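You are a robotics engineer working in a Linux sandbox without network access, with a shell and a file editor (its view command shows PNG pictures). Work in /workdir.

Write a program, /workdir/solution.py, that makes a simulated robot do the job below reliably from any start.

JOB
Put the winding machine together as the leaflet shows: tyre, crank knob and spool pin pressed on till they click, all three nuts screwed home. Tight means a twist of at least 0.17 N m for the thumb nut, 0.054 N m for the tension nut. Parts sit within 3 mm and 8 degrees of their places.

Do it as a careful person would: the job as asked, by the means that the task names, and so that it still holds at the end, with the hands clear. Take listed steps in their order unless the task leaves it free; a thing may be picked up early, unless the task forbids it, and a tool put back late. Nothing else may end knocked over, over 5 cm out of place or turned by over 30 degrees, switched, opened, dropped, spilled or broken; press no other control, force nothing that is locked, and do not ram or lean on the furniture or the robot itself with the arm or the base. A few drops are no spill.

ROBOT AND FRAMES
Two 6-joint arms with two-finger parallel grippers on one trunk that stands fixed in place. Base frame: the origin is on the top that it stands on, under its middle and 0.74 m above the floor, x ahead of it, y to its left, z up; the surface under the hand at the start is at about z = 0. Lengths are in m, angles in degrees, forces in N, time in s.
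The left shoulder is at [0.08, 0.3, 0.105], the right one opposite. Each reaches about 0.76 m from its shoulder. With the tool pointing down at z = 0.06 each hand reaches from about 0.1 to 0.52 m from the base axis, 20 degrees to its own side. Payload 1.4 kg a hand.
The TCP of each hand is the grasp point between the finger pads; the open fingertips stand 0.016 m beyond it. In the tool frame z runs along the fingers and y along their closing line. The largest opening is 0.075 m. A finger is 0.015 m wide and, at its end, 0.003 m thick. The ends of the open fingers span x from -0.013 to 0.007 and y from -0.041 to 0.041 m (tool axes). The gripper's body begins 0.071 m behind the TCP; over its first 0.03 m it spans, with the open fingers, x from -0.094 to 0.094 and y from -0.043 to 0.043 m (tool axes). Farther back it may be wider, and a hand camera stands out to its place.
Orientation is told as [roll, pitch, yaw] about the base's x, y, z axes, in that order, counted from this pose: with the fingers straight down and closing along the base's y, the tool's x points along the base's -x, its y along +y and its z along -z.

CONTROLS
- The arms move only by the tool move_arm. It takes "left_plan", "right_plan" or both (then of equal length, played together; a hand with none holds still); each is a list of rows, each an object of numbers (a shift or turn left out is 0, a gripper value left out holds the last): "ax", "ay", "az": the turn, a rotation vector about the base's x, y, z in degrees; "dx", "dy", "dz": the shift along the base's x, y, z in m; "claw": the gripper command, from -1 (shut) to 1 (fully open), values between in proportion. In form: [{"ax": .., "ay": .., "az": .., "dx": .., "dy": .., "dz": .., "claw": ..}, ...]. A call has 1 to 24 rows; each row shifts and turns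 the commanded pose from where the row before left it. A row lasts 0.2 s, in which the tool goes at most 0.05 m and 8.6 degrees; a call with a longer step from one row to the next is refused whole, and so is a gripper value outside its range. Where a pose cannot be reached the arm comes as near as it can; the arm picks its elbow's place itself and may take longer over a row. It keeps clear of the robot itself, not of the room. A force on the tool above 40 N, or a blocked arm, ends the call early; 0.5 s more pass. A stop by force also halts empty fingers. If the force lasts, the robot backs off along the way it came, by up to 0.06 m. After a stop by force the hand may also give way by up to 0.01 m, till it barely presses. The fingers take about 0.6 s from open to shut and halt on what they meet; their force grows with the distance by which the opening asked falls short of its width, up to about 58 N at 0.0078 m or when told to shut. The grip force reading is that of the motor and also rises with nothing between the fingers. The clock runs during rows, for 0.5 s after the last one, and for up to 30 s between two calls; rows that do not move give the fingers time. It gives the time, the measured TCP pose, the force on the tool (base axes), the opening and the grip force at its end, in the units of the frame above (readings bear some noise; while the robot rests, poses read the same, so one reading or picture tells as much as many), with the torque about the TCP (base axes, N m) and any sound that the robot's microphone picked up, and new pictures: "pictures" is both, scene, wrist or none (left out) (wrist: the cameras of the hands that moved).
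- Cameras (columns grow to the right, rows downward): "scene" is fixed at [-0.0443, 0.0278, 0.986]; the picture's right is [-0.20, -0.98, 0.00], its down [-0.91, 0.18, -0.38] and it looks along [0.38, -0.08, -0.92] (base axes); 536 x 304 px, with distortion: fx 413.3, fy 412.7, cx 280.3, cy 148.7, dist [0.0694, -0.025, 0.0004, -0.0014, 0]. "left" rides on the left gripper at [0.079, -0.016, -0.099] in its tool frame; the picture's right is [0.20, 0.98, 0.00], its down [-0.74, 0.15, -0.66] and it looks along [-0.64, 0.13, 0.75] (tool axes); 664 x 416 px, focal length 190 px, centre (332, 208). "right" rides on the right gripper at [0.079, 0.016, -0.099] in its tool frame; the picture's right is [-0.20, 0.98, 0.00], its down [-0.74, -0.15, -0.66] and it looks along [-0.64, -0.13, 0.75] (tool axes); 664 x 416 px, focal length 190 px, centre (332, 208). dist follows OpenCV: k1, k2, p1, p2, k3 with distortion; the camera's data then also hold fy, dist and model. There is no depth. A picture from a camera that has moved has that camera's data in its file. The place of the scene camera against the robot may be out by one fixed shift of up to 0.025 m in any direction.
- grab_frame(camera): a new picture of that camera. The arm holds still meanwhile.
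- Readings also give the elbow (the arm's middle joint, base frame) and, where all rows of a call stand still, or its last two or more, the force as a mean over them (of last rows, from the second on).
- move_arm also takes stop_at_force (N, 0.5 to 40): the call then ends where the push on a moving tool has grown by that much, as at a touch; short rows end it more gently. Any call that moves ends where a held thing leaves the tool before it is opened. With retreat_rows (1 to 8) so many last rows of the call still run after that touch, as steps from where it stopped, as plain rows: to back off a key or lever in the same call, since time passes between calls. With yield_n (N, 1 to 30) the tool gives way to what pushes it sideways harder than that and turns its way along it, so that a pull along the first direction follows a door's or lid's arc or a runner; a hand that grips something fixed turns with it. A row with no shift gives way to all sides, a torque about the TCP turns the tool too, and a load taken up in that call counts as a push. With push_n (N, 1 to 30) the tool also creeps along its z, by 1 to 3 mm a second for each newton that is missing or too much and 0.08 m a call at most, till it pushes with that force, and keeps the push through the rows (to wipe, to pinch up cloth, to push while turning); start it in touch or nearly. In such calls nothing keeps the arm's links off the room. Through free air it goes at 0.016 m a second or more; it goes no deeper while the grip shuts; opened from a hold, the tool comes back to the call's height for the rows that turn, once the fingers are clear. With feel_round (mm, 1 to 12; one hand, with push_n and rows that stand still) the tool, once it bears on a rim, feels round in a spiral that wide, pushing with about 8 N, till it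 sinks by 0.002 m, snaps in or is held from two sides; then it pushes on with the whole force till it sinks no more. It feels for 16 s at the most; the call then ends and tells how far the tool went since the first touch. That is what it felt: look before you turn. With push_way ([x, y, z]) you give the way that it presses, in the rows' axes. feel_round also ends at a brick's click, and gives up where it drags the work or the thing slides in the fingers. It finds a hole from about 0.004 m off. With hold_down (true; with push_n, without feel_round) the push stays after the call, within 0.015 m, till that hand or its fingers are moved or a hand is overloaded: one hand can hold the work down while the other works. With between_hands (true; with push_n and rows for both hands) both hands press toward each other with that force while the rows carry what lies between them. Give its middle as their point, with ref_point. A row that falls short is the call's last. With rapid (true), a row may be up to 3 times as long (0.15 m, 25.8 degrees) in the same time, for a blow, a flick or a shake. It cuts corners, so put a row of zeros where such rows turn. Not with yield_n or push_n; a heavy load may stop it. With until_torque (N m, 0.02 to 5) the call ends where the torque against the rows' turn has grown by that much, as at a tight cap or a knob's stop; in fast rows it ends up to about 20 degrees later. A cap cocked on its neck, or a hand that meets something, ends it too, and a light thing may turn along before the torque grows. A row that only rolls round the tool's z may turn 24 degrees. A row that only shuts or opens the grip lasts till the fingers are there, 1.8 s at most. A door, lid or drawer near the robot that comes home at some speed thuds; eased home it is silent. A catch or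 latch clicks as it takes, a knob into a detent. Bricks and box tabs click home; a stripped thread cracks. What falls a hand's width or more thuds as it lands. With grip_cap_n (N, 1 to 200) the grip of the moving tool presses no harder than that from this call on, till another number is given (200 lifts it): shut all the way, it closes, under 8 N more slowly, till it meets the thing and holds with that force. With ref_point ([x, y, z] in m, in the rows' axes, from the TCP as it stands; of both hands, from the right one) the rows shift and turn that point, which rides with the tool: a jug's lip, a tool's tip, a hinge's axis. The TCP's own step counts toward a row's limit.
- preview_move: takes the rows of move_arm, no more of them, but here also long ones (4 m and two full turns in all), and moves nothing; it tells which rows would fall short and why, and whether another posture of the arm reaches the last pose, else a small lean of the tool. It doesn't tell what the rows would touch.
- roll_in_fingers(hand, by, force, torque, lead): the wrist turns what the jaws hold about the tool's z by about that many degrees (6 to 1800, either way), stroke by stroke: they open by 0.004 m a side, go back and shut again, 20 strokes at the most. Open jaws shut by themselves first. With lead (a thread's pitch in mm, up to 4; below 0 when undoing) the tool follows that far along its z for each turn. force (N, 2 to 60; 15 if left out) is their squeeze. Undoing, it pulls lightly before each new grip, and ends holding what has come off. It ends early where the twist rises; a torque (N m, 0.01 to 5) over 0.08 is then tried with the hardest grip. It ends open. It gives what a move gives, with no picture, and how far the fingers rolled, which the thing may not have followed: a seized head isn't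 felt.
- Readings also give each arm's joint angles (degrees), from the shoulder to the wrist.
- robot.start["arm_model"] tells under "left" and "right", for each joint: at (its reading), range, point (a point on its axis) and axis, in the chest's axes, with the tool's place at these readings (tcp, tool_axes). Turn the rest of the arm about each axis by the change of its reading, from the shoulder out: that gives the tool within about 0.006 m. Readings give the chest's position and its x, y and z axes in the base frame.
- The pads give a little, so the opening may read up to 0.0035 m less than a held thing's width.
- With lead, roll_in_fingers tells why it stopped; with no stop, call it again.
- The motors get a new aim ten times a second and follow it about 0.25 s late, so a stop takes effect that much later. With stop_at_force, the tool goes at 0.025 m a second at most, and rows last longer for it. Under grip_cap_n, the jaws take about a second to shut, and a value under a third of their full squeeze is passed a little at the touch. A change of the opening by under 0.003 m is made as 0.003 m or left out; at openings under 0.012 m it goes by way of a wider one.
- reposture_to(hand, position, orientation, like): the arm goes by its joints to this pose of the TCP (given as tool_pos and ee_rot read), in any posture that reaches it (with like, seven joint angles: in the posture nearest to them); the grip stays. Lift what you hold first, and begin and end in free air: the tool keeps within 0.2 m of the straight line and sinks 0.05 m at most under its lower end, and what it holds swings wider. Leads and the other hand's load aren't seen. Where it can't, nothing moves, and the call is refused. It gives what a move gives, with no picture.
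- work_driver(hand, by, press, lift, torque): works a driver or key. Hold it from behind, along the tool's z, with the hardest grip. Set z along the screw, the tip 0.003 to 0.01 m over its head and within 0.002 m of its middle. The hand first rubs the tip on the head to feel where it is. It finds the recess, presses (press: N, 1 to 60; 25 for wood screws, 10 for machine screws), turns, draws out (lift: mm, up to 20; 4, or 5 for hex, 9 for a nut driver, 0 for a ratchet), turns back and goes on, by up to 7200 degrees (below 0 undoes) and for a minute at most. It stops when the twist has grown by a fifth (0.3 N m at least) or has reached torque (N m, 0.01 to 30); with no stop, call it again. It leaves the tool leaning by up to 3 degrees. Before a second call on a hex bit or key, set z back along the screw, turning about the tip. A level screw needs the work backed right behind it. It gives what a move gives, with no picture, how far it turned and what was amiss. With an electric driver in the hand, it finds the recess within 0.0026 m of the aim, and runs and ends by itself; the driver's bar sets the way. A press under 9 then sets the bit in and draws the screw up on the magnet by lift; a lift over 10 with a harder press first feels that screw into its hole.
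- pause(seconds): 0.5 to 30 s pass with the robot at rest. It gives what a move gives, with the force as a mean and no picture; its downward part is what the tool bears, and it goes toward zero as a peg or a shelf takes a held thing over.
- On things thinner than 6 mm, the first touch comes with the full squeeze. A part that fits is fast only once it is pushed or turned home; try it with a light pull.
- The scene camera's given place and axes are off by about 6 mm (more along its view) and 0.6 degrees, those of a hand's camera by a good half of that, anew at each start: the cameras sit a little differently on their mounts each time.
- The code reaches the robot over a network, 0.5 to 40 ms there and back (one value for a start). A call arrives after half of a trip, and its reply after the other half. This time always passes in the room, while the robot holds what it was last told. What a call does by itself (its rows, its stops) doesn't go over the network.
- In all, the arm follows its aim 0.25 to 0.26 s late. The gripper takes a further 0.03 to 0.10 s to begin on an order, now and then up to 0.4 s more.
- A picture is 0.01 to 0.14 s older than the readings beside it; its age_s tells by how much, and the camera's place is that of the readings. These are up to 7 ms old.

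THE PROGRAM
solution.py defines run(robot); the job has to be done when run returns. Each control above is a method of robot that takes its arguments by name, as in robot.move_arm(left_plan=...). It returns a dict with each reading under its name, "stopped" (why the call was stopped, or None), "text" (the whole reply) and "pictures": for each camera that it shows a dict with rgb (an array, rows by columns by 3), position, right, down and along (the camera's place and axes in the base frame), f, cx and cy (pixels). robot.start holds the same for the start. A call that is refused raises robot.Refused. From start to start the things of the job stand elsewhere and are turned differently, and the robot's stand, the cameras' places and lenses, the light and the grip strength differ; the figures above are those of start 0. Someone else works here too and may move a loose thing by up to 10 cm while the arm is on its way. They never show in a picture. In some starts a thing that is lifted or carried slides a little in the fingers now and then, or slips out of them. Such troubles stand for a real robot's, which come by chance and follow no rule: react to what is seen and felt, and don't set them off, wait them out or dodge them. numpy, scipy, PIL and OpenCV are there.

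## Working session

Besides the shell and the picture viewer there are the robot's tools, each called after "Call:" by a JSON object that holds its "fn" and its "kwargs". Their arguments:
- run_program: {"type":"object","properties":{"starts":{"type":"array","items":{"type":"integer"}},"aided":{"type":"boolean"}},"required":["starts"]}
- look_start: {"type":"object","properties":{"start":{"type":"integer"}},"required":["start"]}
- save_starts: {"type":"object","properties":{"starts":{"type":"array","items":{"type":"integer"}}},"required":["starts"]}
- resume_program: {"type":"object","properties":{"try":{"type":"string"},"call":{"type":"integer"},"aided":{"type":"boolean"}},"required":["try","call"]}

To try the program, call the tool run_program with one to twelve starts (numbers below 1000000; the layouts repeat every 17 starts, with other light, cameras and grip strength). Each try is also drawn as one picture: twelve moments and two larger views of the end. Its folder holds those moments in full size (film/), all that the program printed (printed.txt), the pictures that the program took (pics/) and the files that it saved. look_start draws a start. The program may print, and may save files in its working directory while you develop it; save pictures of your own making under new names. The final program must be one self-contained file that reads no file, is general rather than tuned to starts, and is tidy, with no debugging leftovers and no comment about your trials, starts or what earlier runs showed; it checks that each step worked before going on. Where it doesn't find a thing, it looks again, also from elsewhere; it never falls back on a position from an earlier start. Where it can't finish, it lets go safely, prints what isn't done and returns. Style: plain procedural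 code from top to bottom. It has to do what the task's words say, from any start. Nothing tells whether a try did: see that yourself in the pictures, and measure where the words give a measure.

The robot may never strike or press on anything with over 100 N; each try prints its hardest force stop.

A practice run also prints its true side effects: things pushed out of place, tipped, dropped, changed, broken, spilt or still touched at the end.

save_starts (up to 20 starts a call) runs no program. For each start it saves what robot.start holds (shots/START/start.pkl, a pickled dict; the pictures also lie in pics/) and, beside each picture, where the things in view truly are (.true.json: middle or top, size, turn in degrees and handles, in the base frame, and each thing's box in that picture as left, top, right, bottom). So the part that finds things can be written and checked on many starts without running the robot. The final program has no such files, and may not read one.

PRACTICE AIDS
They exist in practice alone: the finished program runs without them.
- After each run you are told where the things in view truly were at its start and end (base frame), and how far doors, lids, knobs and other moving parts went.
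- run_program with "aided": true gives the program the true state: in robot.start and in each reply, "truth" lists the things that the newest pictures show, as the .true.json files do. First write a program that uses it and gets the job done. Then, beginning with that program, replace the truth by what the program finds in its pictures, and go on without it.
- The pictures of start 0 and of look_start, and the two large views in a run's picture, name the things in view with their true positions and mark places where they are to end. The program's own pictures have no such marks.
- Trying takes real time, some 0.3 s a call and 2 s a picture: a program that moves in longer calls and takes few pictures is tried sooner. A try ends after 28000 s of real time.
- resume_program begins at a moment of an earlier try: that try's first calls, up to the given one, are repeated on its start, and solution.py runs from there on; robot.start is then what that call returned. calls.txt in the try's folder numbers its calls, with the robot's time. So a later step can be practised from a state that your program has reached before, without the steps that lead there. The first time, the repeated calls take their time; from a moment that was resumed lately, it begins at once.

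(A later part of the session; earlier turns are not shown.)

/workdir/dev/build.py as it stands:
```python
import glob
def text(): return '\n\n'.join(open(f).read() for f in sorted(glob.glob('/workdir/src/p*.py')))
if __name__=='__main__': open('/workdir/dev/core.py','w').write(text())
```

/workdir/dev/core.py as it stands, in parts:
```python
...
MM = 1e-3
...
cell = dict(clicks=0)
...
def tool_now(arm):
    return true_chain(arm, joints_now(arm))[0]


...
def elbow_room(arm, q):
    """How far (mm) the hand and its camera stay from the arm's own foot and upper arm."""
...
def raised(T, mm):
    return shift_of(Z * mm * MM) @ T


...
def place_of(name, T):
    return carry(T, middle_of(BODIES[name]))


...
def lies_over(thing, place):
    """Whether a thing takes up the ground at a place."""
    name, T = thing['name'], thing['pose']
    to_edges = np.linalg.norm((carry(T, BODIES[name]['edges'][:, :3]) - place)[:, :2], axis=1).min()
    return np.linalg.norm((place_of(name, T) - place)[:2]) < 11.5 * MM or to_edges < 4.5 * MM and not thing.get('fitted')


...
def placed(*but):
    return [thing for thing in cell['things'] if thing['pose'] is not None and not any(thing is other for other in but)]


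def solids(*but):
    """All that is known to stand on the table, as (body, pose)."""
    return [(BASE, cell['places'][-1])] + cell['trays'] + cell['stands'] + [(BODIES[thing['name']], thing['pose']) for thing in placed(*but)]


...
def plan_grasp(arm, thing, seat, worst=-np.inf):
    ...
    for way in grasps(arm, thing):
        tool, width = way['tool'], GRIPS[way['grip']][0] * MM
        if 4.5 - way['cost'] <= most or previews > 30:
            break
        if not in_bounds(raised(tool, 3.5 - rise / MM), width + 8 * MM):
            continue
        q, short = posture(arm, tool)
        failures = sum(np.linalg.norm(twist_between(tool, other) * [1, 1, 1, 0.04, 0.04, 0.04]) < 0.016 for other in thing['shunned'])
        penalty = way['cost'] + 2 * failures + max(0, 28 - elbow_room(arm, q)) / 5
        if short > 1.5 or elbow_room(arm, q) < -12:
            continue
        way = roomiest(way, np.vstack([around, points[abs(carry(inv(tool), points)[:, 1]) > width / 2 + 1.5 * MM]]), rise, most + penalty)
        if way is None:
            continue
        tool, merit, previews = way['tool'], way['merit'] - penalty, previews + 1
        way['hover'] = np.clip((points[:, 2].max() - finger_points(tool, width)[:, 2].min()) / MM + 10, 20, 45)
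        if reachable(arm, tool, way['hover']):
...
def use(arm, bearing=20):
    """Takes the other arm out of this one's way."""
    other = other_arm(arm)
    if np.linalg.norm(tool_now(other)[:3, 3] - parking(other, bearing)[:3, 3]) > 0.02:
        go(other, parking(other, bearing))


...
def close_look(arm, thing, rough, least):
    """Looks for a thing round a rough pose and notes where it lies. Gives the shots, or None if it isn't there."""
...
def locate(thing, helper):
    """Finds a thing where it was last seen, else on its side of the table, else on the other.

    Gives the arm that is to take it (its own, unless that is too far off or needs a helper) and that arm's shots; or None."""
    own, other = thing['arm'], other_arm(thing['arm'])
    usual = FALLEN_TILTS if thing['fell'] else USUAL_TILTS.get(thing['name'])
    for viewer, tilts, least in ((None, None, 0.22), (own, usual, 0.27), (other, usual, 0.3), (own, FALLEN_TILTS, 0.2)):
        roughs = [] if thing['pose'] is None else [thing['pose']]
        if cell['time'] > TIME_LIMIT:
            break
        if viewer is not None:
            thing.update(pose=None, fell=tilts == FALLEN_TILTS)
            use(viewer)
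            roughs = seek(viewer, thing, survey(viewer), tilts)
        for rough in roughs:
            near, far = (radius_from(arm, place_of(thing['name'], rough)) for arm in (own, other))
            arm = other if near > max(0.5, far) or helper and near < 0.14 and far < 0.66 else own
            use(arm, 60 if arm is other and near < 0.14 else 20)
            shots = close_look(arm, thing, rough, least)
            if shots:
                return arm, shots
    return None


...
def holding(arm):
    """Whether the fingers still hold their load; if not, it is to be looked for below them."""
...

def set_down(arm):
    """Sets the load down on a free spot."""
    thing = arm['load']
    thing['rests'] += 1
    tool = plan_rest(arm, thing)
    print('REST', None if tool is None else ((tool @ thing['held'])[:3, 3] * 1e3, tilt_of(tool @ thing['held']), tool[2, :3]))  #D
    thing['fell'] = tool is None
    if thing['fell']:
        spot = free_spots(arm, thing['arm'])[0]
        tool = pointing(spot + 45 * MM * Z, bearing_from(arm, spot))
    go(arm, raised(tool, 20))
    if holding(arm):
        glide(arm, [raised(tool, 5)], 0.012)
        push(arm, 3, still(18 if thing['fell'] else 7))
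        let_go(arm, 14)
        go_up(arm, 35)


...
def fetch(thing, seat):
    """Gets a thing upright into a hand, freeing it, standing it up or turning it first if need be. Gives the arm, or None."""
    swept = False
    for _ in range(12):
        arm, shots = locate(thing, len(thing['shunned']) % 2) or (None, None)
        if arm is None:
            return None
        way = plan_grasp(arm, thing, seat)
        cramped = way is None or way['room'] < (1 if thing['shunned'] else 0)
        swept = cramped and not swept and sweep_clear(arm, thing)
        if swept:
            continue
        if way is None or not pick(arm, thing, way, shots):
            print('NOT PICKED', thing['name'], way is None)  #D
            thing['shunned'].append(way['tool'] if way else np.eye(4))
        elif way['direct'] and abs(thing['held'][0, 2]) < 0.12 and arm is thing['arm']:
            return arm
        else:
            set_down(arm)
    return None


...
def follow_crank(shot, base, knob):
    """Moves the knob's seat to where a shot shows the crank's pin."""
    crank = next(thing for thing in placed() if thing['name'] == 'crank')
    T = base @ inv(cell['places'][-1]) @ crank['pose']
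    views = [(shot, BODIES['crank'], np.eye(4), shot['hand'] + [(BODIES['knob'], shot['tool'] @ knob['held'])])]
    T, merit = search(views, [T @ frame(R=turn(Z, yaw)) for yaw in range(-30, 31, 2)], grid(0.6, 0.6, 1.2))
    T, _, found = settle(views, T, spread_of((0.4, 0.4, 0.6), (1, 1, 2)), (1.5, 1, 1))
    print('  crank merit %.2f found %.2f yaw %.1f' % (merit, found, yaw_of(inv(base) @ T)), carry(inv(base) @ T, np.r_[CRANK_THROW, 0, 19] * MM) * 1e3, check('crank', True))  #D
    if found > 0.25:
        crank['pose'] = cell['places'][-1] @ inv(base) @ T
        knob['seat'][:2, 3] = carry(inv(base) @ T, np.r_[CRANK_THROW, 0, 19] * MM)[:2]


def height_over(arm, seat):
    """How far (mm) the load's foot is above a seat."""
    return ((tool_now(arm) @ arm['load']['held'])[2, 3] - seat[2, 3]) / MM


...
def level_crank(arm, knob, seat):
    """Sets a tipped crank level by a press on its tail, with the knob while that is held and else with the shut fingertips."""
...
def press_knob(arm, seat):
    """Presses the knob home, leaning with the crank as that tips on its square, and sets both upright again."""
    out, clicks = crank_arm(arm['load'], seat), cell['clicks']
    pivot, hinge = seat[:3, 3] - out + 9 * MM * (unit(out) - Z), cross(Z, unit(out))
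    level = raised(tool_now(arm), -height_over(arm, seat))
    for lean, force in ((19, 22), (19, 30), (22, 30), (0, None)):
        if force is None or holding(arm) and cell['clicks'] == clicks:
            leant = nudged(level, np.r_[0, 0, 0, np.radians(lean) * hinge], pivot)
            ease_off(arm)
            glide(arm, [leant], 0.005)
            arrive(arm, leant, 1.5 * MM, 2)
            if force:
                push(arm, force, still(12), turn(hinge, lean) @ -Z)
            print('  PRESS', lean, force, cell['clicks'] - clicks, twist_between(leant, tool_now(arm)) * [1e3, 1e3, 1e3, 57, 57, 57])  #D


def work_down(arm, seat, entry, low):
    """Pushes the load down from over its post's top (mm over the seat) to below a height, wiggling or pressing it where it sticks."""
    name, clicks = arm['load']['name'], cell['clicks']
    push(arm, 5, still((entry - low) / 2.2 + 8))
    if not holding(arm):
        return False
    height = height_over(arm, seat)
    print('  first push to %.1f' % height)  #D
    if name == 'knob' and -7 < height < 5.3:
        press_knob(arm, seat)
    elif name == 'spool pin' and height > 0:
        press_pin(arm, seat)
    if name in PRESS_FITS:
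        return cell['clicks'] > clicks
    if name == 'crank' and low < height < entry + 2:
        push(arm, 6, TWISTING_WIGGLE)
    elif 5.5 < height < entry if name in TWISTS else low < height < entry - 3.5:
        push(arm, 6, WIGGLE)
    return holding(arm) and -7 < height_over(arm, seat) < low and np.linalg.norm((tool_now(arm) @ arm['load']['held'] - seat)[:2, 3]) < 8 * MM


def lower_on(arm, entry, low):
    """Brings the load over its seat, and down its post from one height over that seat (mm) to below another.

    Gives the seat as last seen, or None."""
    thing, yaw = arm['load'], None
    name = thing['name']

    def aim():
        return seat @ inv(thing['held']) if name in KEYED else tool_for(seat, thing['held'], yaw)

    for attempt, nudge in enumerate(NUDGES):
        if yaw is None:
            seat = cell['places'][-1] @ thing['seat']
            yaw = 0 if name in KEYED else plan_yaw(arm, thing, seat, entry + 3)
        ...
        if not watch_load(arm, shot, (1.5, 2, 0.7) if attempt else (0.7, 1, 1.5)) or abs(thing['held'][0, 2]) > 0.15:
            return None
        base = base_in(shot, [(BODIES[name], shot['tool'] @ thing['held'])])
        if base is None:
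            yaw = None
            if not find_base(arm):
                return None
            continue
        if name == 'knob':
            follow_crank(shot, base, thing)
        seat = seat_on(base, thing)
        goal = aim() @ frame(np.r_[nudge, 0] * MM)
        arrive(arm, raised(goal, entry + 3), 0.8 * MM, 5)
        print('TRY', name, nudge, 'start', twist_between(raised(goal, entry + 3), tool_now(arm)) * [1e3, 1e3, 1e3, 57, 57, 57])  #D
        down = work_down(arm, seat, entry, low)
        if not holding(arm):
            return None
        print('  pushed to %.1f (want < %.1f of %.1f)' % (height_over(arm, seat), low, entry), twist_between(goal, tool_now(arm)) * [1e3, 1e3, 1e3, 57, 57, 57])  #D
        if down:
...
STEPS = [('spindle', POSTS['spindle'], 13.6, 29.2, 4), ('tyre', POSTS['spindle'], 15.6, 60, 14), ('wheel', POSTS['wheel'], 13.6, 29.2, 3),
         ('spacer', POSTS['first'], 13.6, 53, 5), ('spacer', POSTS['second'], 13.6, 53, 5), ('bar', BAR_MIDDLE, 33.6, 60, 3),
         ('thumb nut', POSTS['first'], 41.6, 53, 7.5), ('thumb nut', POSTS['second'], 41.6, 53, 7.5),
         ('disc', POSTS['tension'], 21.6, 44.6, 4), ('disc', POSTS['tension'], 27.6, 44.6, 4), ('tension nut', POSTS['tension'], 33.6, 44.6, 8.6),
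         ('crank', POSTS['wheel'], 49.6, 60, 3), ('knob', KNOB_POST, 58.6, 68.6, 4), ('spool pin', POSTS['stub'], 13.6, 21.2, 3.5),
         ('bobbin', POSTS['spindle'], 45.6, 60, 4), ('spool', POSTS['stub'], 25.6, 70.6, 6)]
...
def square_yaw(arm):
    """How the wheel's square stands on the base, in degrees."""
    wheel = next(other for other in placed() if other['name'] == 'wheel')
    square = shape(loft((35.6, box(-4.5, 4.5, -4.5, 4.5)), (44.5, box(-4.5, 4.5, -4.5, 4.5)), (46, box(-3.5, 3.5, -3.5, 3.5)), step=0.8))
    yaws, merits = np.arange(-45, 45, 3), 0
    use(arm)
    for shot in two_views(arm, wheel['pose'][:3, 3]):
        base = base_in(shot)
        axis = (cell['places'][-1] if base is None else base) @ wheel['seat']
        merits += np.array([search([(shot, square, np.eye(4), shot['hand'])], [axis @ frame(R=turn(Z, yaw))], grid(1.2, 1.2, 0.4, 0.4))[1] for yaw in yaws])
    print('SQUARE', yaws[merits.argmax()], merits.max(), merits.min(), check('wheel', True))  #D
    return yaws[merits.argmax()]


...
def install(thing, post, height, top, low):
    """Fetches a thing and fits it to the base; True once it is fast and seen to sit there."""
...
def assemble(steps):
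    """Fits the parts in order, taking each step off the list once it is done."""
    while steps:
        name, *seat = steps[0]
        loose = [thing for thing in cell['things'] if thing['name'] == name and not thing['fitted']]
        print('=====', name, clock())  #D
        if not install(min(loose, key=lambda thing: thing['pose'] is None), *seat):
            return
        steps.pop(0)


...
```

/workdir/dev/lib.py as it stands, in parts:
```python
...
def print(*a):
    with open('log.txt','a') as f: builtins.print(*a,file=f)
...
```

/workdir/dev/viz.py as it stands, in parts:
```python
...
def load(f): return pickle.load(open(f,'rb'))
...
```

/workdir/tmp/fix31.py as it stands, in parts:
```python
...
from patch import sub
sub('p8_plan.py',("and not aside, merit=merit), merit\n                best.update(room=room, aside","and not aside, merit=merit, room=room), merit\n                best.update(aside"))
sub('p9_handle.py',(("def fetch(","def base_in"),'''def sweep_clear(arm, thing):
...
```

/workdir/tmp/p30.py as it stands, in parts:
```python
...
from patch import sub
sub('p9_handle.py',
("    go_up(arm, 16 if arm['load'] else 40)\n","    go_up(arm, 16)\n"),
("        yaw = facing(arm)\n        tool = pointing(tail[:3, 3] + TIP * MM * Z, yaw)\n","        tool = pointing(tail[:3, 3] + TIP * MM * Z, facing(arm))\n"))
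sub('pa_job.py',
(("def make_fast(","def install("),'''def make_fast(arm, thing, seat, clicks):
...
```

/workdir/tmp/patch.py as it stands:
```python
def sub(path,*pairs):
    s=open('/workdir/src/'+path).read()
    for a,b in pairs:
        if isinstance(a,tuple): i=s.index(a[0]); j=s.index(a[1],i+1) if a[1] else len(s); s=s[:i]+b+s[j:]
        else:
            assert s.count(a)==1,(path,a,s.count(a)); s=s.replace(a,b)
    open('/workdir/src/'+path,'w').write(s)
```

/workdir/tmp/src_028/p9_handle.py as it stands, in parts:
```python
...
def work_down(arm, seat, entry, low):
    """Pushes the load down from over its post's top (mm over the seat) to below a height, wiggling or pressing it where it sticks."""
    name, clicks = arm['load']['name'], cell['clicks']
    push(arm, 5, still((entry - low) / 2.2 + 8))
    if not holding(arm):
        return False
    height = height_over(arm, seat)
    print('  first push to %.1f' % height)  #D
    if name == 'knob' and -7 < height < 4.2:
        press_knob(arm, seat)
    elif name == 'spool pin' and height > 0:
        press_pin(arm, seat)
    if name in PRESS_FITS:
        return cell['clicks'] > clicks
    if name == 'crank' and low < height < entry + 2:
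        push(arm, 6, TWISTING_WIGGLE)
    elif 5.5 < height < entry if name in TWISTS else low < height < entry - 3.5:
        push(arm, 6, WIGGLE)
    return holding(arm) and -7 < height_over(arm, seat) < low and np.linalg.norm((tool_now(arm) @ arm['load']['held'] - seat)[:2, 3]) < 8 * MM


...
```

```bash
cd /workdir; cat > tmp/p31.py <<'E'
import sys; sys.path.insert(0,'tmp')
from patch import sub
sub('p8_plan.py',
("penalty = way['cost'] + 2 * failures + max(0, 28 - elbow_room(arm, q)) / 5","slant = np.degrees(np.arccos(min(1, -tool[2, 2])))\n        penalty = way['cost'] + 2 * failures + slant / 15 * (len(thing['shunned']) % 3 > 0) + max(0, 28 - elbow_room(arm, q)) / 5"),
("def solids(*but):",'''def part(name):
    return next(thing for thing in cell['things'] if thing['name'] == name)


def solids(*but):'''))
sub('p9_handle.py',
("-7 < height < 5.3","-7 < height < 4.2"),
('''            arm = other if near > max(0.5, far) or helper and near < 0.14 and far < 0.66 else own
            use(arm, 60 if arm is other and near < 0.14 else 20)
            shots = close_look(arm, thing, rough, least)
            if shots:
                return arm, shots
''','''            for arm in [other] if near > max(0.5, far) else [other, own] if helper and near < 0.14 and far < 0.66 else [own]:
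                use(arm, 60 if arm is other and near < 0.14 else 20)
                shots = close_look(arm, thing, rough, least)
                if shots:
                    return arm, shots
'''),
("locate(thing, len(thing['shunned']) % 2)","locate(thing, len(thing['shunned']) % 3 == 2)"),
("    crank = next(thing for thing in placed() if thing['name'] == 'crank')\n","    crank = part('crank')\n"),
("    level = raised(tool_now(arm), -height_over(arm, seat))\n","    level = leant = raised(tool_now(arm), -height_over(arm, seat))\n"),
("if force is None or holding(arm) and cell['clicks'] == clicks:","if force is None or holding(arm) and cell['clicks'] == clicks and (leant is level or (leant - tool_now(arm))[2, 3] < 4 * MM):"),
("        if name == 'knob':\n            level_crank(arm, thing, seat)\n",
"""        gaps = gaps + 1 if height < -7 else 0
        if name == 'knob' and gaps == 2:
            part('crank').update(fitted=False, fell=True)
            return None
        if name == 'knob' and (height > 6.5 or height > -7 and attempt % 2):
            level_crank(arm, thing, seat)
"""),
("    thing, yaw = arm['load'], None\n","    thing, yaw, gaps = arm['load'], None, 0\n"))
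sub('pa_job.py',
("    wheel = next(other for other in placed() if other['name'] == 'wheel')\n","    wheel = part('wheel')\n"),
("                set_down(arm)\n            continue\n","                set_down(arm)\n            if name == 'knob' and not part('crank')['fitted']:\n                return False\n            continue\n"),
('''        if not install(min(loose, key=lambda thing: thing['pose'] is None), *seat):
            return
        steps.pop(0)
''','''        if install(min(loose, key=lambda thing: thing['pose'] is None), *seat):
            steps.pop(0)
        elif name == 'knob' and not part('crank')['fitted']:
            steps[:0] = [step for step in STEPS if step[0] == 'crank']
        else:
            return
'''),
('"""Fits the parts in order, taking each step off the list once it is done."""','"""Fits the parts in order, taking each step off the list once it is done; a crank that has come off goes back on it."""'))
E
python tmp/p31.py; python dev/build.py; cat dev/final.py; cat > tmp/x1.py <<'E'
import sys; sys.path.insert(0,'/workdir/dev')
from harness import *
import core; from core import *
import glob
cell.update(pickle.load(open('/workdir/runs/028_start36/cell.pkl','rb')))
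fs=sorted(glob.glob('/workdir/runs/028_start36/before*.pkl'),key=lambda x:int(x.split('before')[1][:-4])); cell.update(pickle.load(open(fs[0],'rb')))
cr=part('crank'); sp=[t for t in cell['things'] if t['name']=='spacer']
print([lies_over(cr,place_of('spacer',t['pose'])) for t in sp])
for t in placed():
    print(t['name'],[o['name'] for o in placed(t) if lies_over(o,place_of(t['name'],t['pose']))],end='; ')
E
python tmp/x1.py
```

```text
import sys,re; sys.path.insert(0,'/workdir/dev')
from build import text
HEAD='''"""Puts the winding machine together.

The hand cameras do all the seeing: models of the parts, the base and the trays are fitted to the edges in their pictures.
Pictures of the base first tell how each arm differs from its readings. The base is then slid to where both arms reach it,
and the parts go on in the leaflet's order. Each is found, stood up if it lies, brought over its post with both in one
picture, lowered by feel, pressed or screwed home, and looked at before the next one is fetched.

Poses are 4 x 4 matrices in the base frame. Lengths are in metres unless they are said to be in millimetres or multiplied by MM.
"""
import os
os.environ['OPENBLAS_NUM_THREADS'] = os.environ['OMP_NUM_THREADS'] = '1'

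'''
body=text()
if sys.argv[1:]==['debug']:
    body=HEAD+'import traceback\n'+body
    out="import sys,types\nSRC=%r\n"%body+open('/workdir/dev/harness.py').read()+'''
core=types.ModuleType('core'); exec(compile(SRC,'core','exec'),core.__dict__); attach(core,2330)
core.TIME_LIMIT=1700
oi=core.install
def install(thing,*a):
    save(core,'before%03d'%H['calls']); return oi(thing,*a)
core.install=install
def run(robot):
    robot=Proxy(robot)
    try: core.run(robot); log('END',core.clock())
    except Exception: log(traceback.format_exc())
    save(core)
'''
    open('/workdir/tmp/debug_core.py','w').write(body)
else:
    out=HEAD+''.join(l for l in body.splitlines(True) if not l.rstrip().endswith('#D'))
open('/workdir/solution.py','w').write(out)
[np.False_, True]
wheel []; spacer []; spacer ['crank']; bar []; thumb nut []; thumb nut []; crank []; spindle []; tyre []; disc []; disc []; tension nut []; knob []; spool pin []; bobbin []; spool []; 
```

```bash
cd /workdir; sed -i 's/attach(core,2330)/attach(core,2400)/; s/^core.TIME_LIMIT=1700/core.TIME_LIMIT=1900/' dev/final.py; cp -r src tmp/src_030; python dev/final.py debug; python -c "
import solution; print('ok')"
```

```text
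ok
```

Call:
{"fn": "run_program", "kwargs": {"starts": [51,52,53,54,55,59,60,62,63,66,67]}}

```text
start 51: the program ran to its end; ended at 1260 s after 969 calls; force stops 0; side effects: none; picture: runs/030_start51/film.png
truly, at the start (base frame, m): winding machine base middle [0.291, 0.002, 0.027], turned 171.0 degrees; winder spindle middle [0.354, 0.2, 0.029], turned -93.0 degrees; drive wheel middle [0.383, -0.184, 0.029], turned -102.0 degrees; spacer middle [0.492, -0.346, 0.008], turned 81.0 degrees; spacer middle [0.401, -0.282, 0.016], turned -31.0 degrees; bearing bar middle [0.449, -0.255, 0.017], turned -102.0 degrees; crank arm middle [0.305, -0.165, 0.016], turned -102.0 degrees; steel bobbin middle [0.165, 0.195, 0.006], turned -102.0 degrees; tension disc middle [0.36, 0.324, 0.016], turned -93.0 degrees; tension disc middle [0.357, 0.262, 0.016], turned -93.0 degrees; winder spool middle [0.404, 0.332, 0.028], turned 17.0 degrees; rubber tyre middle [0.29, 0.225, 0.011], turned -76.0 degrees; thumb nut middle [0.313, -0.301, 0.013], turned 9.0 degrees; thumb nut middle [0.342, -0.263, 0.013], turned 164.0 degrees; crank knob middle [0.159, 0.249, 0.008], turned 117.0 degrees; tension nut middle [0.403, 0.208, 0.013], turned -9.0 degrees
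truly, at the end (base frame, m): winding machine base middle [0.245, 0.0, 0.027], turned 178.0 degrees; winder spindle middle [0.271, 0.022, 0.037], turned -131.0 degrees; drive wheel middle [0.22, 0.023, 0.037], turned -88.0 degrees; bearing bar middle [0.24, 0.022, 0.038], turned 178.0 degrees; crank arm middle [0.207, 0.023, 0.059], turned -178.0 degrees; steel bobbin middle [0.271, 0.022, 0.052], turned 163.0 degrees; tension disc middle [0.288, -0.039, 0.031], turned -29.0 degrees; tension disc middle [0.288, -0.039, 0.025], turned -133.0 degrees; winder spool middle [0.188, -0.039, 0.048], turned 7.0 degrees; thumb nut middle [0.164, 0.026, 0.049], turned 57.0 degrees; thumb nut middle [0.318, 0.02, 0.049], turned -169.0 degrees; crank knob middle [0.191, 0.023, 0.071], turned 112.0 degrees; tension nut middle [0.288, -0.039, 0.042], turned -51.0 degrees; spool pin middle [0.188, -0.039, 0.043], turned -178.0 degrees; spindle tray middle [0.356, 0.262, 0.009], turned -92.0 degrees; wheel tray middle [0.366, -0.237, 0.007], turned -102.0 degrees

start 52: the program ran to its end; ended at 1289 s after 991 calls; force stops 0; side effects: none; picture: runs/030_start52/film.png
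truly, at the start (base frame, m): winding machine base middle [0.333, 0.016, 0.027], turned 153.0 degrees; winder spindle middle [0.136, 0.261, 0.023], turned -90.0 degrees; drive wheel middle [0.332, -0.206, 0.029], turned -79.0 degrees; spacer middle [0.241, -0.274, 0.016], turned 22.0 degrees; spacer middle [0.318, -0.301, 0.016], turned 65.0 degrees; bearing bar middle [0.421, -0.245, 0.017], turned -79.0 degrees; crank arm middle [0.249, -0.229, 0.016], turned 6.0 degrees; steel bobbin middle [0.26, 0.316, 0.012], turned 114.0 degrees; tension disc middle [0.364, 0.32, 0.016], turned -92.0 degrees; tension disc middle [0.361, 0.258, 0.016], turned -92.0 degrees; winder spool middle [0.41, 0.327, 0.028], turned 173.0 degrees; rubber tyre middle [0.349, 0.212, 0.011], turned 35.0 degrees; thumb nut middle [0.472, -0.257, 0.009], turned 28.0 degrees; thumb nut middle [0.37, -0.281, 0.013], turned -160.0 degrees; crank knob middle [0.323, 0.293, 0.014], turned 63.0 degrees; tension nut middle [0.456, 0.246, 0.013], turned 136.0 degrees
truly, at the end (base frame, m): winding machine base middle [0.249, -0.011, 0.027], turned 169.0 degrees; winder spindle middle [0.279, 0.006, 0.037], turned -119.0 degrees; drive wheel middle [0.228, 0.015, 0.037], turned -14.0 degrees; bearing bar middle [0.248, 0.012, 0.038], turned 169.0 degrees; crank arm middle [0.216, 0.018, 0.059], turned 166.0 degrees; steel bobbin middle [0.279, 0.006, 0.052], turned 4.0 degrees; tension disc middle [0.287, -0.056, 0.025], turned -31.0 degrees; tension disc middle [0.287, -0.056, 0.031], turned -150.0 degrees; winder spool middle [0.187, -0.042, 0.048], turned -179.0 degrees; thumb nut middle [0.173, 0.026, 0.049], turned 50.0 degrees; thumb nut middle [0.324, -0.003, 0.049], turned -148.0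 degrees; crank knob middle [0.2, 0.022, 0.071], turned -124.0 degrees; tension nut middle [0.287, -0.057, 0.042], turned 78.0 degrees; spool pin middle [0.187, -0.042, 0.043], turned -144.0 degrees; wheel tray middle [0.337, -0.261, 0.007], turned -79.0 degrees; spindle tray middle [0.36, 0.258, 0.009], turned -92.0 degrees

start 53: the program ran to its end; ended at 1244 s after 951 calls; force stops 0; side effects: none; picture: runs/030_start53/film.png
truly, at the start (base frame, m): winding machine base middle [0.353, 0.118, 0.027], turned -107.0 degrees; winder spindle middle [0.193, 0.433, 0.023], turned -122.0 degrees; drive wheel middle [0.348, -0.087, 0.029], turned -87.0 degrees; spacer middle [0.452, -0.281, 0.008], turned 11.0 degrees; spacer middle [0.382, -0.223, 0.016], turned -66.0 degrees; bearing bar middle [0.431, -0.138, 0.017], turned -87.0 degrees; crank arm middle [0.268, -0.089, 0.016], turned -87.0 degrees; steel bobbin middle [0.171, 0.385, 0.006], turned -118.0 degrees; tension disc middle [0.351, 0.417, 0.016], turned -90.0 degrees; tension disc middle [0.351, 0.355, 0.016], turned -90.0 degrees; winder spool middle [0.425, 0.426, 0.028], turned -101.0 degrees; rubber tyre middle [0.306, 0.31, 0.011], turned -64.0 degrees; thumb nut middle [0.256, -0.229, 0.013], turned -116.0 degrees; thumb nut middle [0.315, -0.221, 0.013], turned 149.0 degrees; crank knob middle [0.201, 0.34, 0.008], turned 153.0 degrees; tension nut middle [0.393, 0.287, 0.013], turned 57.0 degrees
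truly, at the end (base frame, m): winding machine base middle [0.174, 0.084, 0.027], turned -55.0 degrees; drive wheel middle [0.17, 0.05, 0.037], turned -51.0 degrees; spacer middle [0.115, 0.131, 0.024], turned -95.0 degrees; bearing bar middle [0.159, 0.067, 0.038], turned -55.0 degrees; crank arm middle [0.178, 0.04, 0.059], turned -51.0 degrees; steel bobbin middle [0.142, 0.092, 0.052], turned 19.0 degrees; tension disc middle [0.179, 0.143, 0.025], turned -142.0 degrees; tension disc middle [0.179, 0.143, 0.031], turned -158.0 degrees; winder spool middle [0.24, 0.064, 0.048], turned 116.0 degrees; rubber tyre middle [0.142, 0.093, 0.021], turned -132.0 degrees; thumb nut middle [0.115, 0.131, 0.049], turned -72.0 degrees; thumb nut middle [0.203, 0.004, 0.049], turned 171.0 degrees; crank knob middle [0.189, 0.027, 0.071], turned 75.0 degrees; tension nut middle [0.179, 0.143, 0.042], turned 4.0 degrees; spool pin middle [0.24, 0.063, 0.043], turned 141.0 degrees; spindle tray middle [0.351, 0.355, 0.009], turned -90.0 degrees

start 54: the program ran to its end; ended at 1402 s after 1088 calls; force stops 0; side effects: none; picture: runs/030_start54/film.png
truly, at the start (base frame, m): winding machine base middle [0.349, 0.076, 0.027], turned -6.0 degrees; winder spindle middle [0.153, 0.263, 0.023], turned -143.0 degrees; drive wheel middle [0.352, -0.135, 0.029], turned -90.0 degrees; spacer middle [0.301, -0.288, 0.016], turned 123.0 degrees; spacer middle [0.362, -0.224, 0.016], turned -111.0 degrees; bearing bar middle [0.432, -0.19, 0.017], turned -90.0 degrees; crank arm middle [0.272, -0.133, 0.016], turned -90.0 degrees; steel bobbin middle [0.193, 0.352, 0.006], turned -100.0 degrees; tension disc middle [0.347, 0.362, 0.016], turned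 -90.0 degrees; tension disc middle [0.347, 0.3, 0.016], turned -90.0 degrees; winder spool middle [0.426, 0.378, 0.028], turned 22.0 degrees; rubber tyre middle [0.301, 0.383, 0.011], turned -152.0 degrees; thumb nut middle [0.247, -0.286, 0.013], turned -27.0 degrees; thumb nut middle [0.214, -0.129, 0.007], turned 123.0 degrees; crank knob middle [0.278, 0.321, 0.014], turned 158.0 degrees; tension nut middle [0.448, 0.261, 0.013], turned -179.0 degrees
truly, at the end (base frame, m): winding machine base middle [0.231, 0.055, 0.027], turned -20.0 degrees; winder spindle middle [0.199, 0.043, 0.037], turned 113.0 degrees; drive wheel middle [0.247, 0.025, 0.037], turned -23.0 degrees; bearing bar middle [0.227, 0.032, 0.038], turned -20.0 degrees; crank arm middle [0.259, 0.02, 0.059], turned -23.0 degrees; steel bobbin middle [0.199, 0.043, 0.052], turned 87.0 degrees; tension disc middle [0.201, 0.106, 0.031], turned -144.0 degrees; winder spool middle [0.296, 0.075, 0.048], turned 66.0 degrees; rubber tyre middle [0.199, 0.043, 0.021], turned -130.0 degrees; thumb nut middle [0.3, 0.006, 0.049], turned 10.0 degrees; thumb nut middle [0.155, 0.059, 0.049], turned 4.0 degrees; crank knob middle [0.274, 0.013, 0.072], turned 123.0 degrees; tension nut middle [0.201, 0.106, 0.042], turned 127.0 degrees; spool pin middle [0.296, 0.076, 0.043], turned -30.0 degrees; spindle tray middle [0.349, 0.3, 0.009], turned -90.0 degrees; wheel tray middle [0.348, -0.19, 0.007], turned -90.0 degrees

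start 55: the program ran to its end; ended at 1146 s after 912 calls; force stops 0; side effects: none; picture: runs/030_start55/film.png
truly, at the start (base frame, m): winding machine base middle [0.366, 0.12, 0.027], turned -176.0 degrees; winder spindle middle [0.304, 0.426, 0.029], turned -67.0 degrees; drive wheel middle [0.352, -0.09, 0.029], turned -90.0 degrees; spacer middle [0.215, -0.146, 0.01], turned 45.0 degrees; spacer middle [0.285, -0.095, 0.016], turned -141.0 degrees; bearing bar middle [0.432, -0.145, 0.017], turned -90.0 degrees; crank arm middle [0.24, -0.227, 0.016], turned 94.0 degrees; steel bobbin middle [0.186, 0.39, 0.006], turned 91.0 degrees; tension disc middle [0.354, 0.405, 0.016], turned -92.0 degrees; tension disc middle [0.352, 0.343, 0.016], turned -92.0 degrees; winder spool middle [0.247, 0.267, 0.028], turned 96.0 degrees; rubber tyre middle [0.296, 0.29, 0.011], turned 7.0 degrees; thumb nut middle [0.328, -0.169, 0.013], turned -98.0 degrees; thumb nut middle [0.311, -0.228, 0.013], turned -123.0 degrees; crank knob middle [0.296, 0.331, 0.014], turned -148.0 degrees; tension nut middle [0.453, 0.301, 0.013], turned -129.0 degrees
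truly, at the end (base frame, m): winding machine base middle [0.216, 0.039, 0.027], turned -162.0 degrees; winder spindle middle [0.233, 0.067, 0.037], turned -151.0 degrees; drive wheel middle [0.184, 0.052, 0.037], turned -69.0 degrees; bearing bar middle [0.205, 0.058, 0.038], turned -162.0 degrees; crank arm middle [0.172, 0.047, 0.059], turned -159.0 degrees; steel bobbin middle [0.233, 0.067, 0.052], turned -44.0 degrees; tension disc middle [0.27, 0.016, 0.025], turned -146.0 degrees; tension disc middle [0.27, 0.016, 0.031], turned -146.0 degrees; winder spool middle [0.175, -0.018, 0.048], turned -4.0 degrees; thumb nut middle [0.131, 0.034, 0.049], turned -76.0 degrees; thumb nut middle [0.277, 0.082, 0.049], turned -130.0 degrees; crank knob middle [0.157, 0.041, 0.071], turned 126.0 degrees; tension nut middle [0.27, 0.016, 0.042], turned -150.0 degrees; spool pin middle [0.176, -0.018, 0.043], turned -151.0 degrees; spindle tray middle [0.354, 0.344, 0.009], turned -92.0 degrees; wheel tray middle [0.347, -0.145, 0.007], turned -90.0 degrees

start 59: the program ran to its end; ended at 1238 s after 949 calls; force stops 0; side effects: none; picture: runs/030_start59/film.png
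truly, at the start (base frame, m): winding machine base middle [0.291, 0.011, 0.027], turned -124.0 degrees; winder spindle middle [0.277, 0.334, 0.029], turned -25.0 degrees; drive wheel middle [0.322, -0.196, 0.029], turned -87.0 degrees; spacer middle [0.252, -0.325, 0.016], turned -175.0 degrees; spacer middle [0.219, -0.253, 0.016], turned -96.0 degrees; bearing bar middle [0.405, -0.247, 0.017], turned -87.0 degrees; crank arm middle [0.242, -0.197, 0.016], turned -87.0 degrees; steel bobbin middle [0.26, 0.273, 0.012], turned 96.0 degrees; tension disc middle [0.347, 0.312, 0.016], turned -90.0 degrees; tension disc middle [0.347, 0.25, 0.016], turned -90.0 degrees; winder spool middle [0.433, 0.249, 0.028], turned -134.0 degrees; rubber tyre middle [0.245, 0.212, 0.011], turned -176.0 degrees; thumb nut middle [0.256, -0.274, 0.013], turned -87.0 degrees; thumb nut middle [0.352, -0.314, 0.013], turned -169.0 degrees; crank knob middle [0.173, 0.21, 0.008], turned -160.0 degrees; tension nut middle [0.377, 0.196, 0.013], turned 171.0 degrees
truly, at the end (base frame, m): winding machine base middle [0.204, 0.023, 0.027], turned -76.0 degrees; drive wheel middle [0.188, -0.008, 0.037], turned -73.0 degrees; bearing bar middle [0.183, 0.013, 0.038], turned -76.0 degrees; crank arm middle [0.193, -0.023, 0.06], turned -73.0 degrees; steel bobbin middle [0.176, 0.042, 0.052], turned 118.0 degrees; tension disc middle [0.23, 0.076, 0.031], turned -144.0 degrees; tension disc middle [0.23, 0.075, 0.025], turned -100.0 degrees; winder spool middle [0.258, -0.021, 0.048], turned 166.0 degrees; thumb nut middle [0.202, -0.062, 0.049], turned -71.0 degrees; thumb nut middle [0.165, 0.087, 0.049], turned -116.0 degrees; crank knob middle [0.199, -0.042, 0.066], turned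 123.0 degrees; tension nut middle [0.23, 0.075, 0.042], turned 133.0 degrees; spool pin middle [0.257, -0.02, 0.043], turned -38.0 degrees; spindle tray middle [0.347, 0.248, 0.009], turned -90.0 degrees; wheel tray middle [0.32, -0.251, 0.007], turned -87.0 degrees; yellow t-shirt middle [0.341, 0.557, 0.032], its own corners (two of the hem, then the upper outer ends) [[0.337, 0.636, 0.001], [0.345, 0.564, 0.001], [0.243, 0.508, 0.001], [0.418, 0.612, 0.001]], the middle of its top edge [0.318, 0.473, 0.005], 20% lying open

start 60: the program ran to its end; ended at 1136 s after 867 calls; force stops 0; side effects: none; picture: runs/030_start60/film.png
truly, at the start (base frame, m): winding machine base middle [0.299, 0.013, 0.027], turned 150.0 degrees; winder spindle middle [0.361, 0.185, 0.029], turned -87.0 degrees; drive wheel middle [0.337, -0.168, 0.029], turned 55.0 degrees; spacer middle [0.322, -0.259, 0.016], turned -5.0 degrees; spacer middle [0.386, -0.278, 0.016], turned 104.0 degrees; bearing bar middle [0.432, -0.231, 0.017], turned -86.0 degrees; crank arm middle [0.248, -0.209, 0.016], turned -58.0 degrees; steel bobbin middle [0.139, 0.244, 0.006], turned -136.0 degrees; tension disc middle [0.355, 0.309, 0.016], turned -87.0 degrees; tension disc middle [0.358, 0.247, 0.016], turned -87.0 degrees; winder spool middle [0.454, 0.324, 0.028], turned 118.0 degrees; rubber tyre middle [0.136, 0.199, 0.005], turned 87.0 degrees; thumb nut middle [0.284, -0.262, 0.013], turned -86.0 degrees; thumb nut middle [0.294, -0.309, 0.013], turned -33.0 degrees; crank knob middle [0.172, 0.31, 0.008], turned 136.0 degrees; tension nut middle [0.266, 0.159, 0.013], turned 24.0 degrees
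truly, at the end (base frame, m): winding machine base middle [0.262, 0.005, 0.027], turned 158.0 degrees; winder spindle middle [0.294, 0.016, 0.037], turned -124.0 degrees; drive wheel middle [0.247, 0.035, 0.037], turned 72.0 degrees; bearing bar middle [0.266, 0.028, 0.038], turned 159.0 degrees; crank arm middle [0.234, 0.039, 0.059], turned 162.0 degrees; steel bobbin middle [0.294, 0.016, 0.052], turned 106.0 degrees; tension disc middle [0.29, -0.047, 0.031], turned -143.0 degrees; tension disc middle [0.291, -0.047, 0.025], turned -129.0 degrees; winder spool middle [0.196, -0.014, 0.048], turned 50.0 degrees; thumb nut middle [0.337, -0.001, 0.049], turned -77.0 degrees; thumb nut middle [0.194, 0.056, 0.049], turned 12.0 degrees; crank knob middle [0.218, 0.043, 0.071], turned 90.0 degrees; tension nut middle [0.29, -0.047, 0.042], turned 94.0 degrees; spool pin middle [0.196, -0.013, 0.043], turned 163.0 degrees; spindle tray middle [0.359, 0.248, 0.009], turned -87.0 degrees; wheel tray middle [0.347, -0.237, 0.007], turned -86.0 degrees

start 62: the program ran to its end; ended at 1332 s after 1057 calls; force stops 0; side effects: none; picture: runs/030_start62/film.png
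truly, at the start (base frame, m): winding machine base middle [0.341, 0.016, 0.027], turned 24.0 degrees; winder spindle middle [0.216, 0.329, 0.023], turned -155.0 degrees; drive wheel middle [0.34, -0.201, 0.029], turned -83.0 degrees; spacer middle [0.253, -0.324, 0.016], turned -8.0 degrees; spacer middle [0.423, -0.391, 0.008], turned 15.0 degrees; bearing bar middle [0.426, -0.246, 0.017], turned -83.0 degrees; crank arm middle [0.238, -0.214, 0.016], turned 67.0 degrees; steel bobbin middle [0.249, 0.27, 0.012], turned -41.0 degrees; tension disc middle [0.347, 0.312, 0.016], turned -90.0 degrees; tension disc middle [0.347, 0.25, 0.016], turned -90.0 degrees; winder spool middle [0.392, 0.31, 0.028], turned -180.0 degrees; rubber tyre middle [0.114, 0.194, 0.005], turned -54.0 degrees; thumb nut middle [0.383, -0.282, 0.013], turned 30.0 degrees; thumb nut middle [0.333, -0.336, 0.013], turned -142.0 degrees; crank knob middle [0.303, 0.272, 0.014], turned 63.0 degrees; tension nut middle [0.399, 0.255, 0.013], turned -88.0 degrees
truly, at the end (base frame, m): winding machine base middle [0.244, 0.027, 0.027], turned 7.0 degrees; winder spindle middle [0.221, 0.002, 0.037], turned 112.0 degrees; drive wheel middle [0.272, 0.008, 0.037], turned -80.0 degrees; bearing bar middle [0.251, 0.005, 0.038], turned 7.0 degrees; crank arm middle [0.284, 0.01, 0.059], turned 10.0 degrees; steel bobbin middle [0.221, 0.002, 0.052], turned -117.0 degrees; tension disc middle [0.195, 0.059, 0.025], turned -174.0 degrees; tension disc middle [0.194, 0.059, 0.031], turned -139.0 degrees; winder spool middle [0.294, 0.075, 0.048], turned 155.0 degrees; rubber tyre middle [0.221, 0.002, 0.021], turned -88.0 degrees; thumb nut middle [0.175, -0.003, 0.049], turned 73.0 degrees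; thumb nut middle [0.328, 0.014, 0.049], turned -103.0 degrees; crank knob middle [0.301, 0.013, 0.071], turned -81.0 degrees; tension nut middle [0.195, 0.059, 0.042], turned -29.0 degrees; spool pin middle [0.293, 0.075, 0.043], turned 12.0 degrees; wheel tray middle [0.341, -0.257, 0.007], turned -83.0 degrees

start 63: the program ran to its end; ended at 1365 s after 1022 calls; force stops 0; side effects: none; picture: runs/030_start63/film.png
truly, at the start (base frame, m): winding machine base middle [0.298, 0.096, 0.027], turned -95.0 degrees; winder spindle middle [0.247, 0.302, 0.029], turned -146.0 degrees; drive wheel middle [0.352, -0.09, 0.029], turned -90.0 degrees; spacer middle [0.32, -0.209, 0.016], turned 144.0 degrees; spacer middle [0.377, -0.269, 0.01], turned -80.0 degrees; bearing bar middle [0.432, -0.145, 0.017], turned -90.0 degrees; crank arm middle [0.367, -0.205, 0.016], turned 112.0 degrees; steel bobbin middle [0.262, 0.371, 0.012], turned -19.0 degrees; tension disc middle [0.347, 0.412, 0.016], turned -90.0 degrees; tension disc middle [0.347, 0.35, 0.016], turned -90.0 degrees; winder spool middle [0.431, 0.427, 0.028], turned 46.0 degrees; rubber tyre middle [0.295, 0.298, 0.011], turned -100.0 degrees; thumb nut middle [0.248, -0.169, 0.013], turned 24.0 degrees; thumb nut middle [0.315, -0.159, 0.013], turned -4.0 degrees; crank knob middle [0.166, 0.352, 0.008], turned 17.0 degrees; tension nut middle [0.479, 0.29, 0.01], turned 103.0 degrees
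truly, at the end (base frame, m): winding machine base middle [0.17, 0.079, 0.027], turned -53.0 degrees; winder spindle middle [0.137, 0.086, 0.037], turned 119.0 degrees; drive wheel middle [0.168, 0.045, 0.037], turned -48.0 degrees; bearing bar middle [0.155, 0.061, 0.038], turned -53.0 degrees; crank arm middle [0.177, 0.036, 0.059], turned -48.0 degrees; steel bobbin middle [0.137, 0.086, 0.052], turned -177.0 degrees; tension disc middle [0.174, 0.137, 0.031], turned -156.0 degrees; winder spool middle [0.237, 0.061, 0.048], turned 82.0 degrees; rubber tyre middle [0.137, 0.086, 0.021], turned -164.0 degrees; thumb nut middle [0.201, 0.0, 0.049], turned 39.0 degrees; thumb nut middle [0.109, 0.124, 0.049], turned 28.0 degrees; crank knob middle [0.188, 0.023, 0.071], turned -102.0 degrees; tension nut middle [0.174, 0.138, 0.042], turned -106.0 degrees; spool pin middle [0.236, 0.06, 0.043], turned -66.0 degrees; spindle tray middle [0.346, 0.35, 0.009], turned -90.0 degrees; wheel tray middle [0.347, -0.145, 0.007], turned -90.0 degrees

start 66: the program ran to its end; ended at 975 s after 731 calls; force stops 0; side effects: none; picture: runs/030_start66/film.png
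truly, at the start (base frame, m): winding machine base middle [0.378, -0.039, 0.027], turned -24.0 degrees; winder spindle middle [0.215, 0.171, 0.023], turned 78.0 degrees; drive wheel middle [0.352, -0.24, 0.029], turned -90.0 degrees; spacer middle [0.476, -0.314, 0.01], turned 147.0 degrees; spacer middle [0.289, -0.246, 0.016], turned 66.0 degrees; bearing bar middle [0.432, -0.295, 0.017], turned -90.0 degrees; crank arm middle [0.246, -0.211, 0.016], turned -107.0 degrees; steel bobbin middle [0.301, 0.264, 0.012], turned 73.0 degrees; tension disc middle [0.347, 0.262, 0.016], turned -90.0 degrees; tension disc middle [0.347, 0.2, 0.016], turned -90.0 degrees; winder spool middle [0.405, 0.262, 0.028], turned -13.0 degrees; rubber tyre middle [0.3, 0.15, 0.011], turned -118.0 degrees; thumb nut middle [0.244, -0.307, 0.013], turned 139.0 degrees; thumb nut middle [0.254, -0.38, 0.013], turned 96.0 degrees; crank knob middle [0.135, 0.17, 0.008], turned 158.0 degrees; tension nut middle [0.478, 0.215, 0.009], turned -153.0 degrees
truly, at the end (base frame, m): winding machine base middle [0.173, -0.029, 0.027], turned -81.0 degrees; winder spindle middle [0.148, -0.007, 0.037], turned 54.0 degrees; drive wheel middle [0.156, -0.058, 0.037], turned -38.0 degrees; bearing bar middle [0.152, -0.037, 0.038], turned -81.0 degrees; crank arm middle [0.246, -0.211, 0.016], turned -107.0 degrees; steel bobbin middle [0.3, 0.264, 0.012], turned 73.0 degrees; tension disc middle [0.204, 0.022, 0.025], turned -91.0 degrees; tension disc middle [0.204, 0.021, 0.031], turned -132.0 degrees; winder spool middle [0.41, 0.256, 0.028], turned -10.0 degrees; thumb nut middle [0.141, 0.039, 0.049], turned -170.0 degrees; thumb nut middle [0.164, -0.113, 0.049], turned 132.0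 degrees; crank knob middle [0.135, 0.17, 0.008], turned 158.0 degrees; tension nut middle [0.176, 0.019, 0.021], turned 138.0 degrees; spool pin middle [0.415, 0.14, 0.013], turned -132.0 degrees; yellow t-shirt middle [0.341, 0.507, 0.032], its own corners (two of the hem, then the upper outer ends) [[0.337, 0.586, 0.001], [0.345, 0.514, 0.001], [0.243, 0.458, 0.001], [0.418, 0.562, 0.001]], the middle of its top edge [0.318, 0.423, 0.005], 20% lying open; wheel tray middle [0.347, -0.295, 0.007], turned -90.0 degrees

start 67: the program ran to its end; ended at 1198 s after 937 calls; force stops 0; side effects: none; picture: runs/030_start67/film.png
truly, at the start (base frame, m): winding machine base middle [0.299, -0.01, 0.027], turned 5.0 degrees; winder spindle middle [0.162, 0.244, 0.023], turned 96.0 degrees; drive wheel middle [0.352, -0.19, 0.029], turned -90.0 degrees; spacer middle [0.219, -0.348, 0.01], turned -67.0 degrees; spacer middle [0.473, -0.369, 0.01], turned -9.0 degrees; bearing bar middle [0.432, -0.245, 0.017], turned -90.0 degrees; crank arm middle [0.386, -0.332, 0.016], turned -111.0 degrees; steel bobbin middle [0.277, 0.324, 0.012], turned -85.0 degrees; tension disc middle [0.352, 0.33, 0.016], turned -85.0 degrees; tension disc middle [0.357, 0.268, 0.016], turned -85.0 degrees; winder spool middle [0.43, 0.337, 0.028], turned -85.0 degrees; rubber tyre middle [0.154, 0.302, 0.005], turned -81.0 degrees; thumb nut middle [0.282, -0.265, 0.013], turned -90.0 degrees; thumb nut middle [0.261, -0.32, 0.013], turned -54.0 degrees; crank knob middle [0.264, 0.193, 0.014], turned -81.0 degrees; tension nut middle [0.458, 0.191, 0.013], turned -44.0 degrees
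truly, at the end (base frame, m): winding machine base middle [0.232, 0.034, 0.027], turned -47.0 degrees; winder spindle middle [0.198, 0.037, 0.037], turned 21.0 degrees; drive wheel middle [0.233, 0.0, 0.037], turned -45.0 degrees; bearing bar middle [0.22, 0.015, 0.038], turned -47.0 degrees; crank arm middle [0.243, -0.009, 0.059], turned -45.0 degrees; steel bobbin middle [0.198, 0.037, 0.052], turned 133.0 degrees; tension disc middle [0.229, 0.092, 0.025], turned -86.0 degrees; tension disc middle [0.228, 0.092, 0.031], turned -137.0 degrees; winder spool middle [0.3, 0.023, 0.048], turned -88.0 degrees; rubber tyre middle [0.198, 0.037, 0.021], turned -165.0 degrees; thumb nut middle [0.166, 0.071, 0.049], turned -56.0 degrees; thumb nut middle [0.272, -0.041, 0.049], turned -30.0 degrees; crank knob middle [0.254, -0.021, 0.071], turned -132.0 degrees; tension nut middle [0.228, 0.092, 0.042], turned -5.0 degrees; spool pin middle [0.3, 0.023, 0.043], turned 104.0 degrees; spindle tray middle [0.355, 0.269, 0.009], turned -85.0 degrees
```

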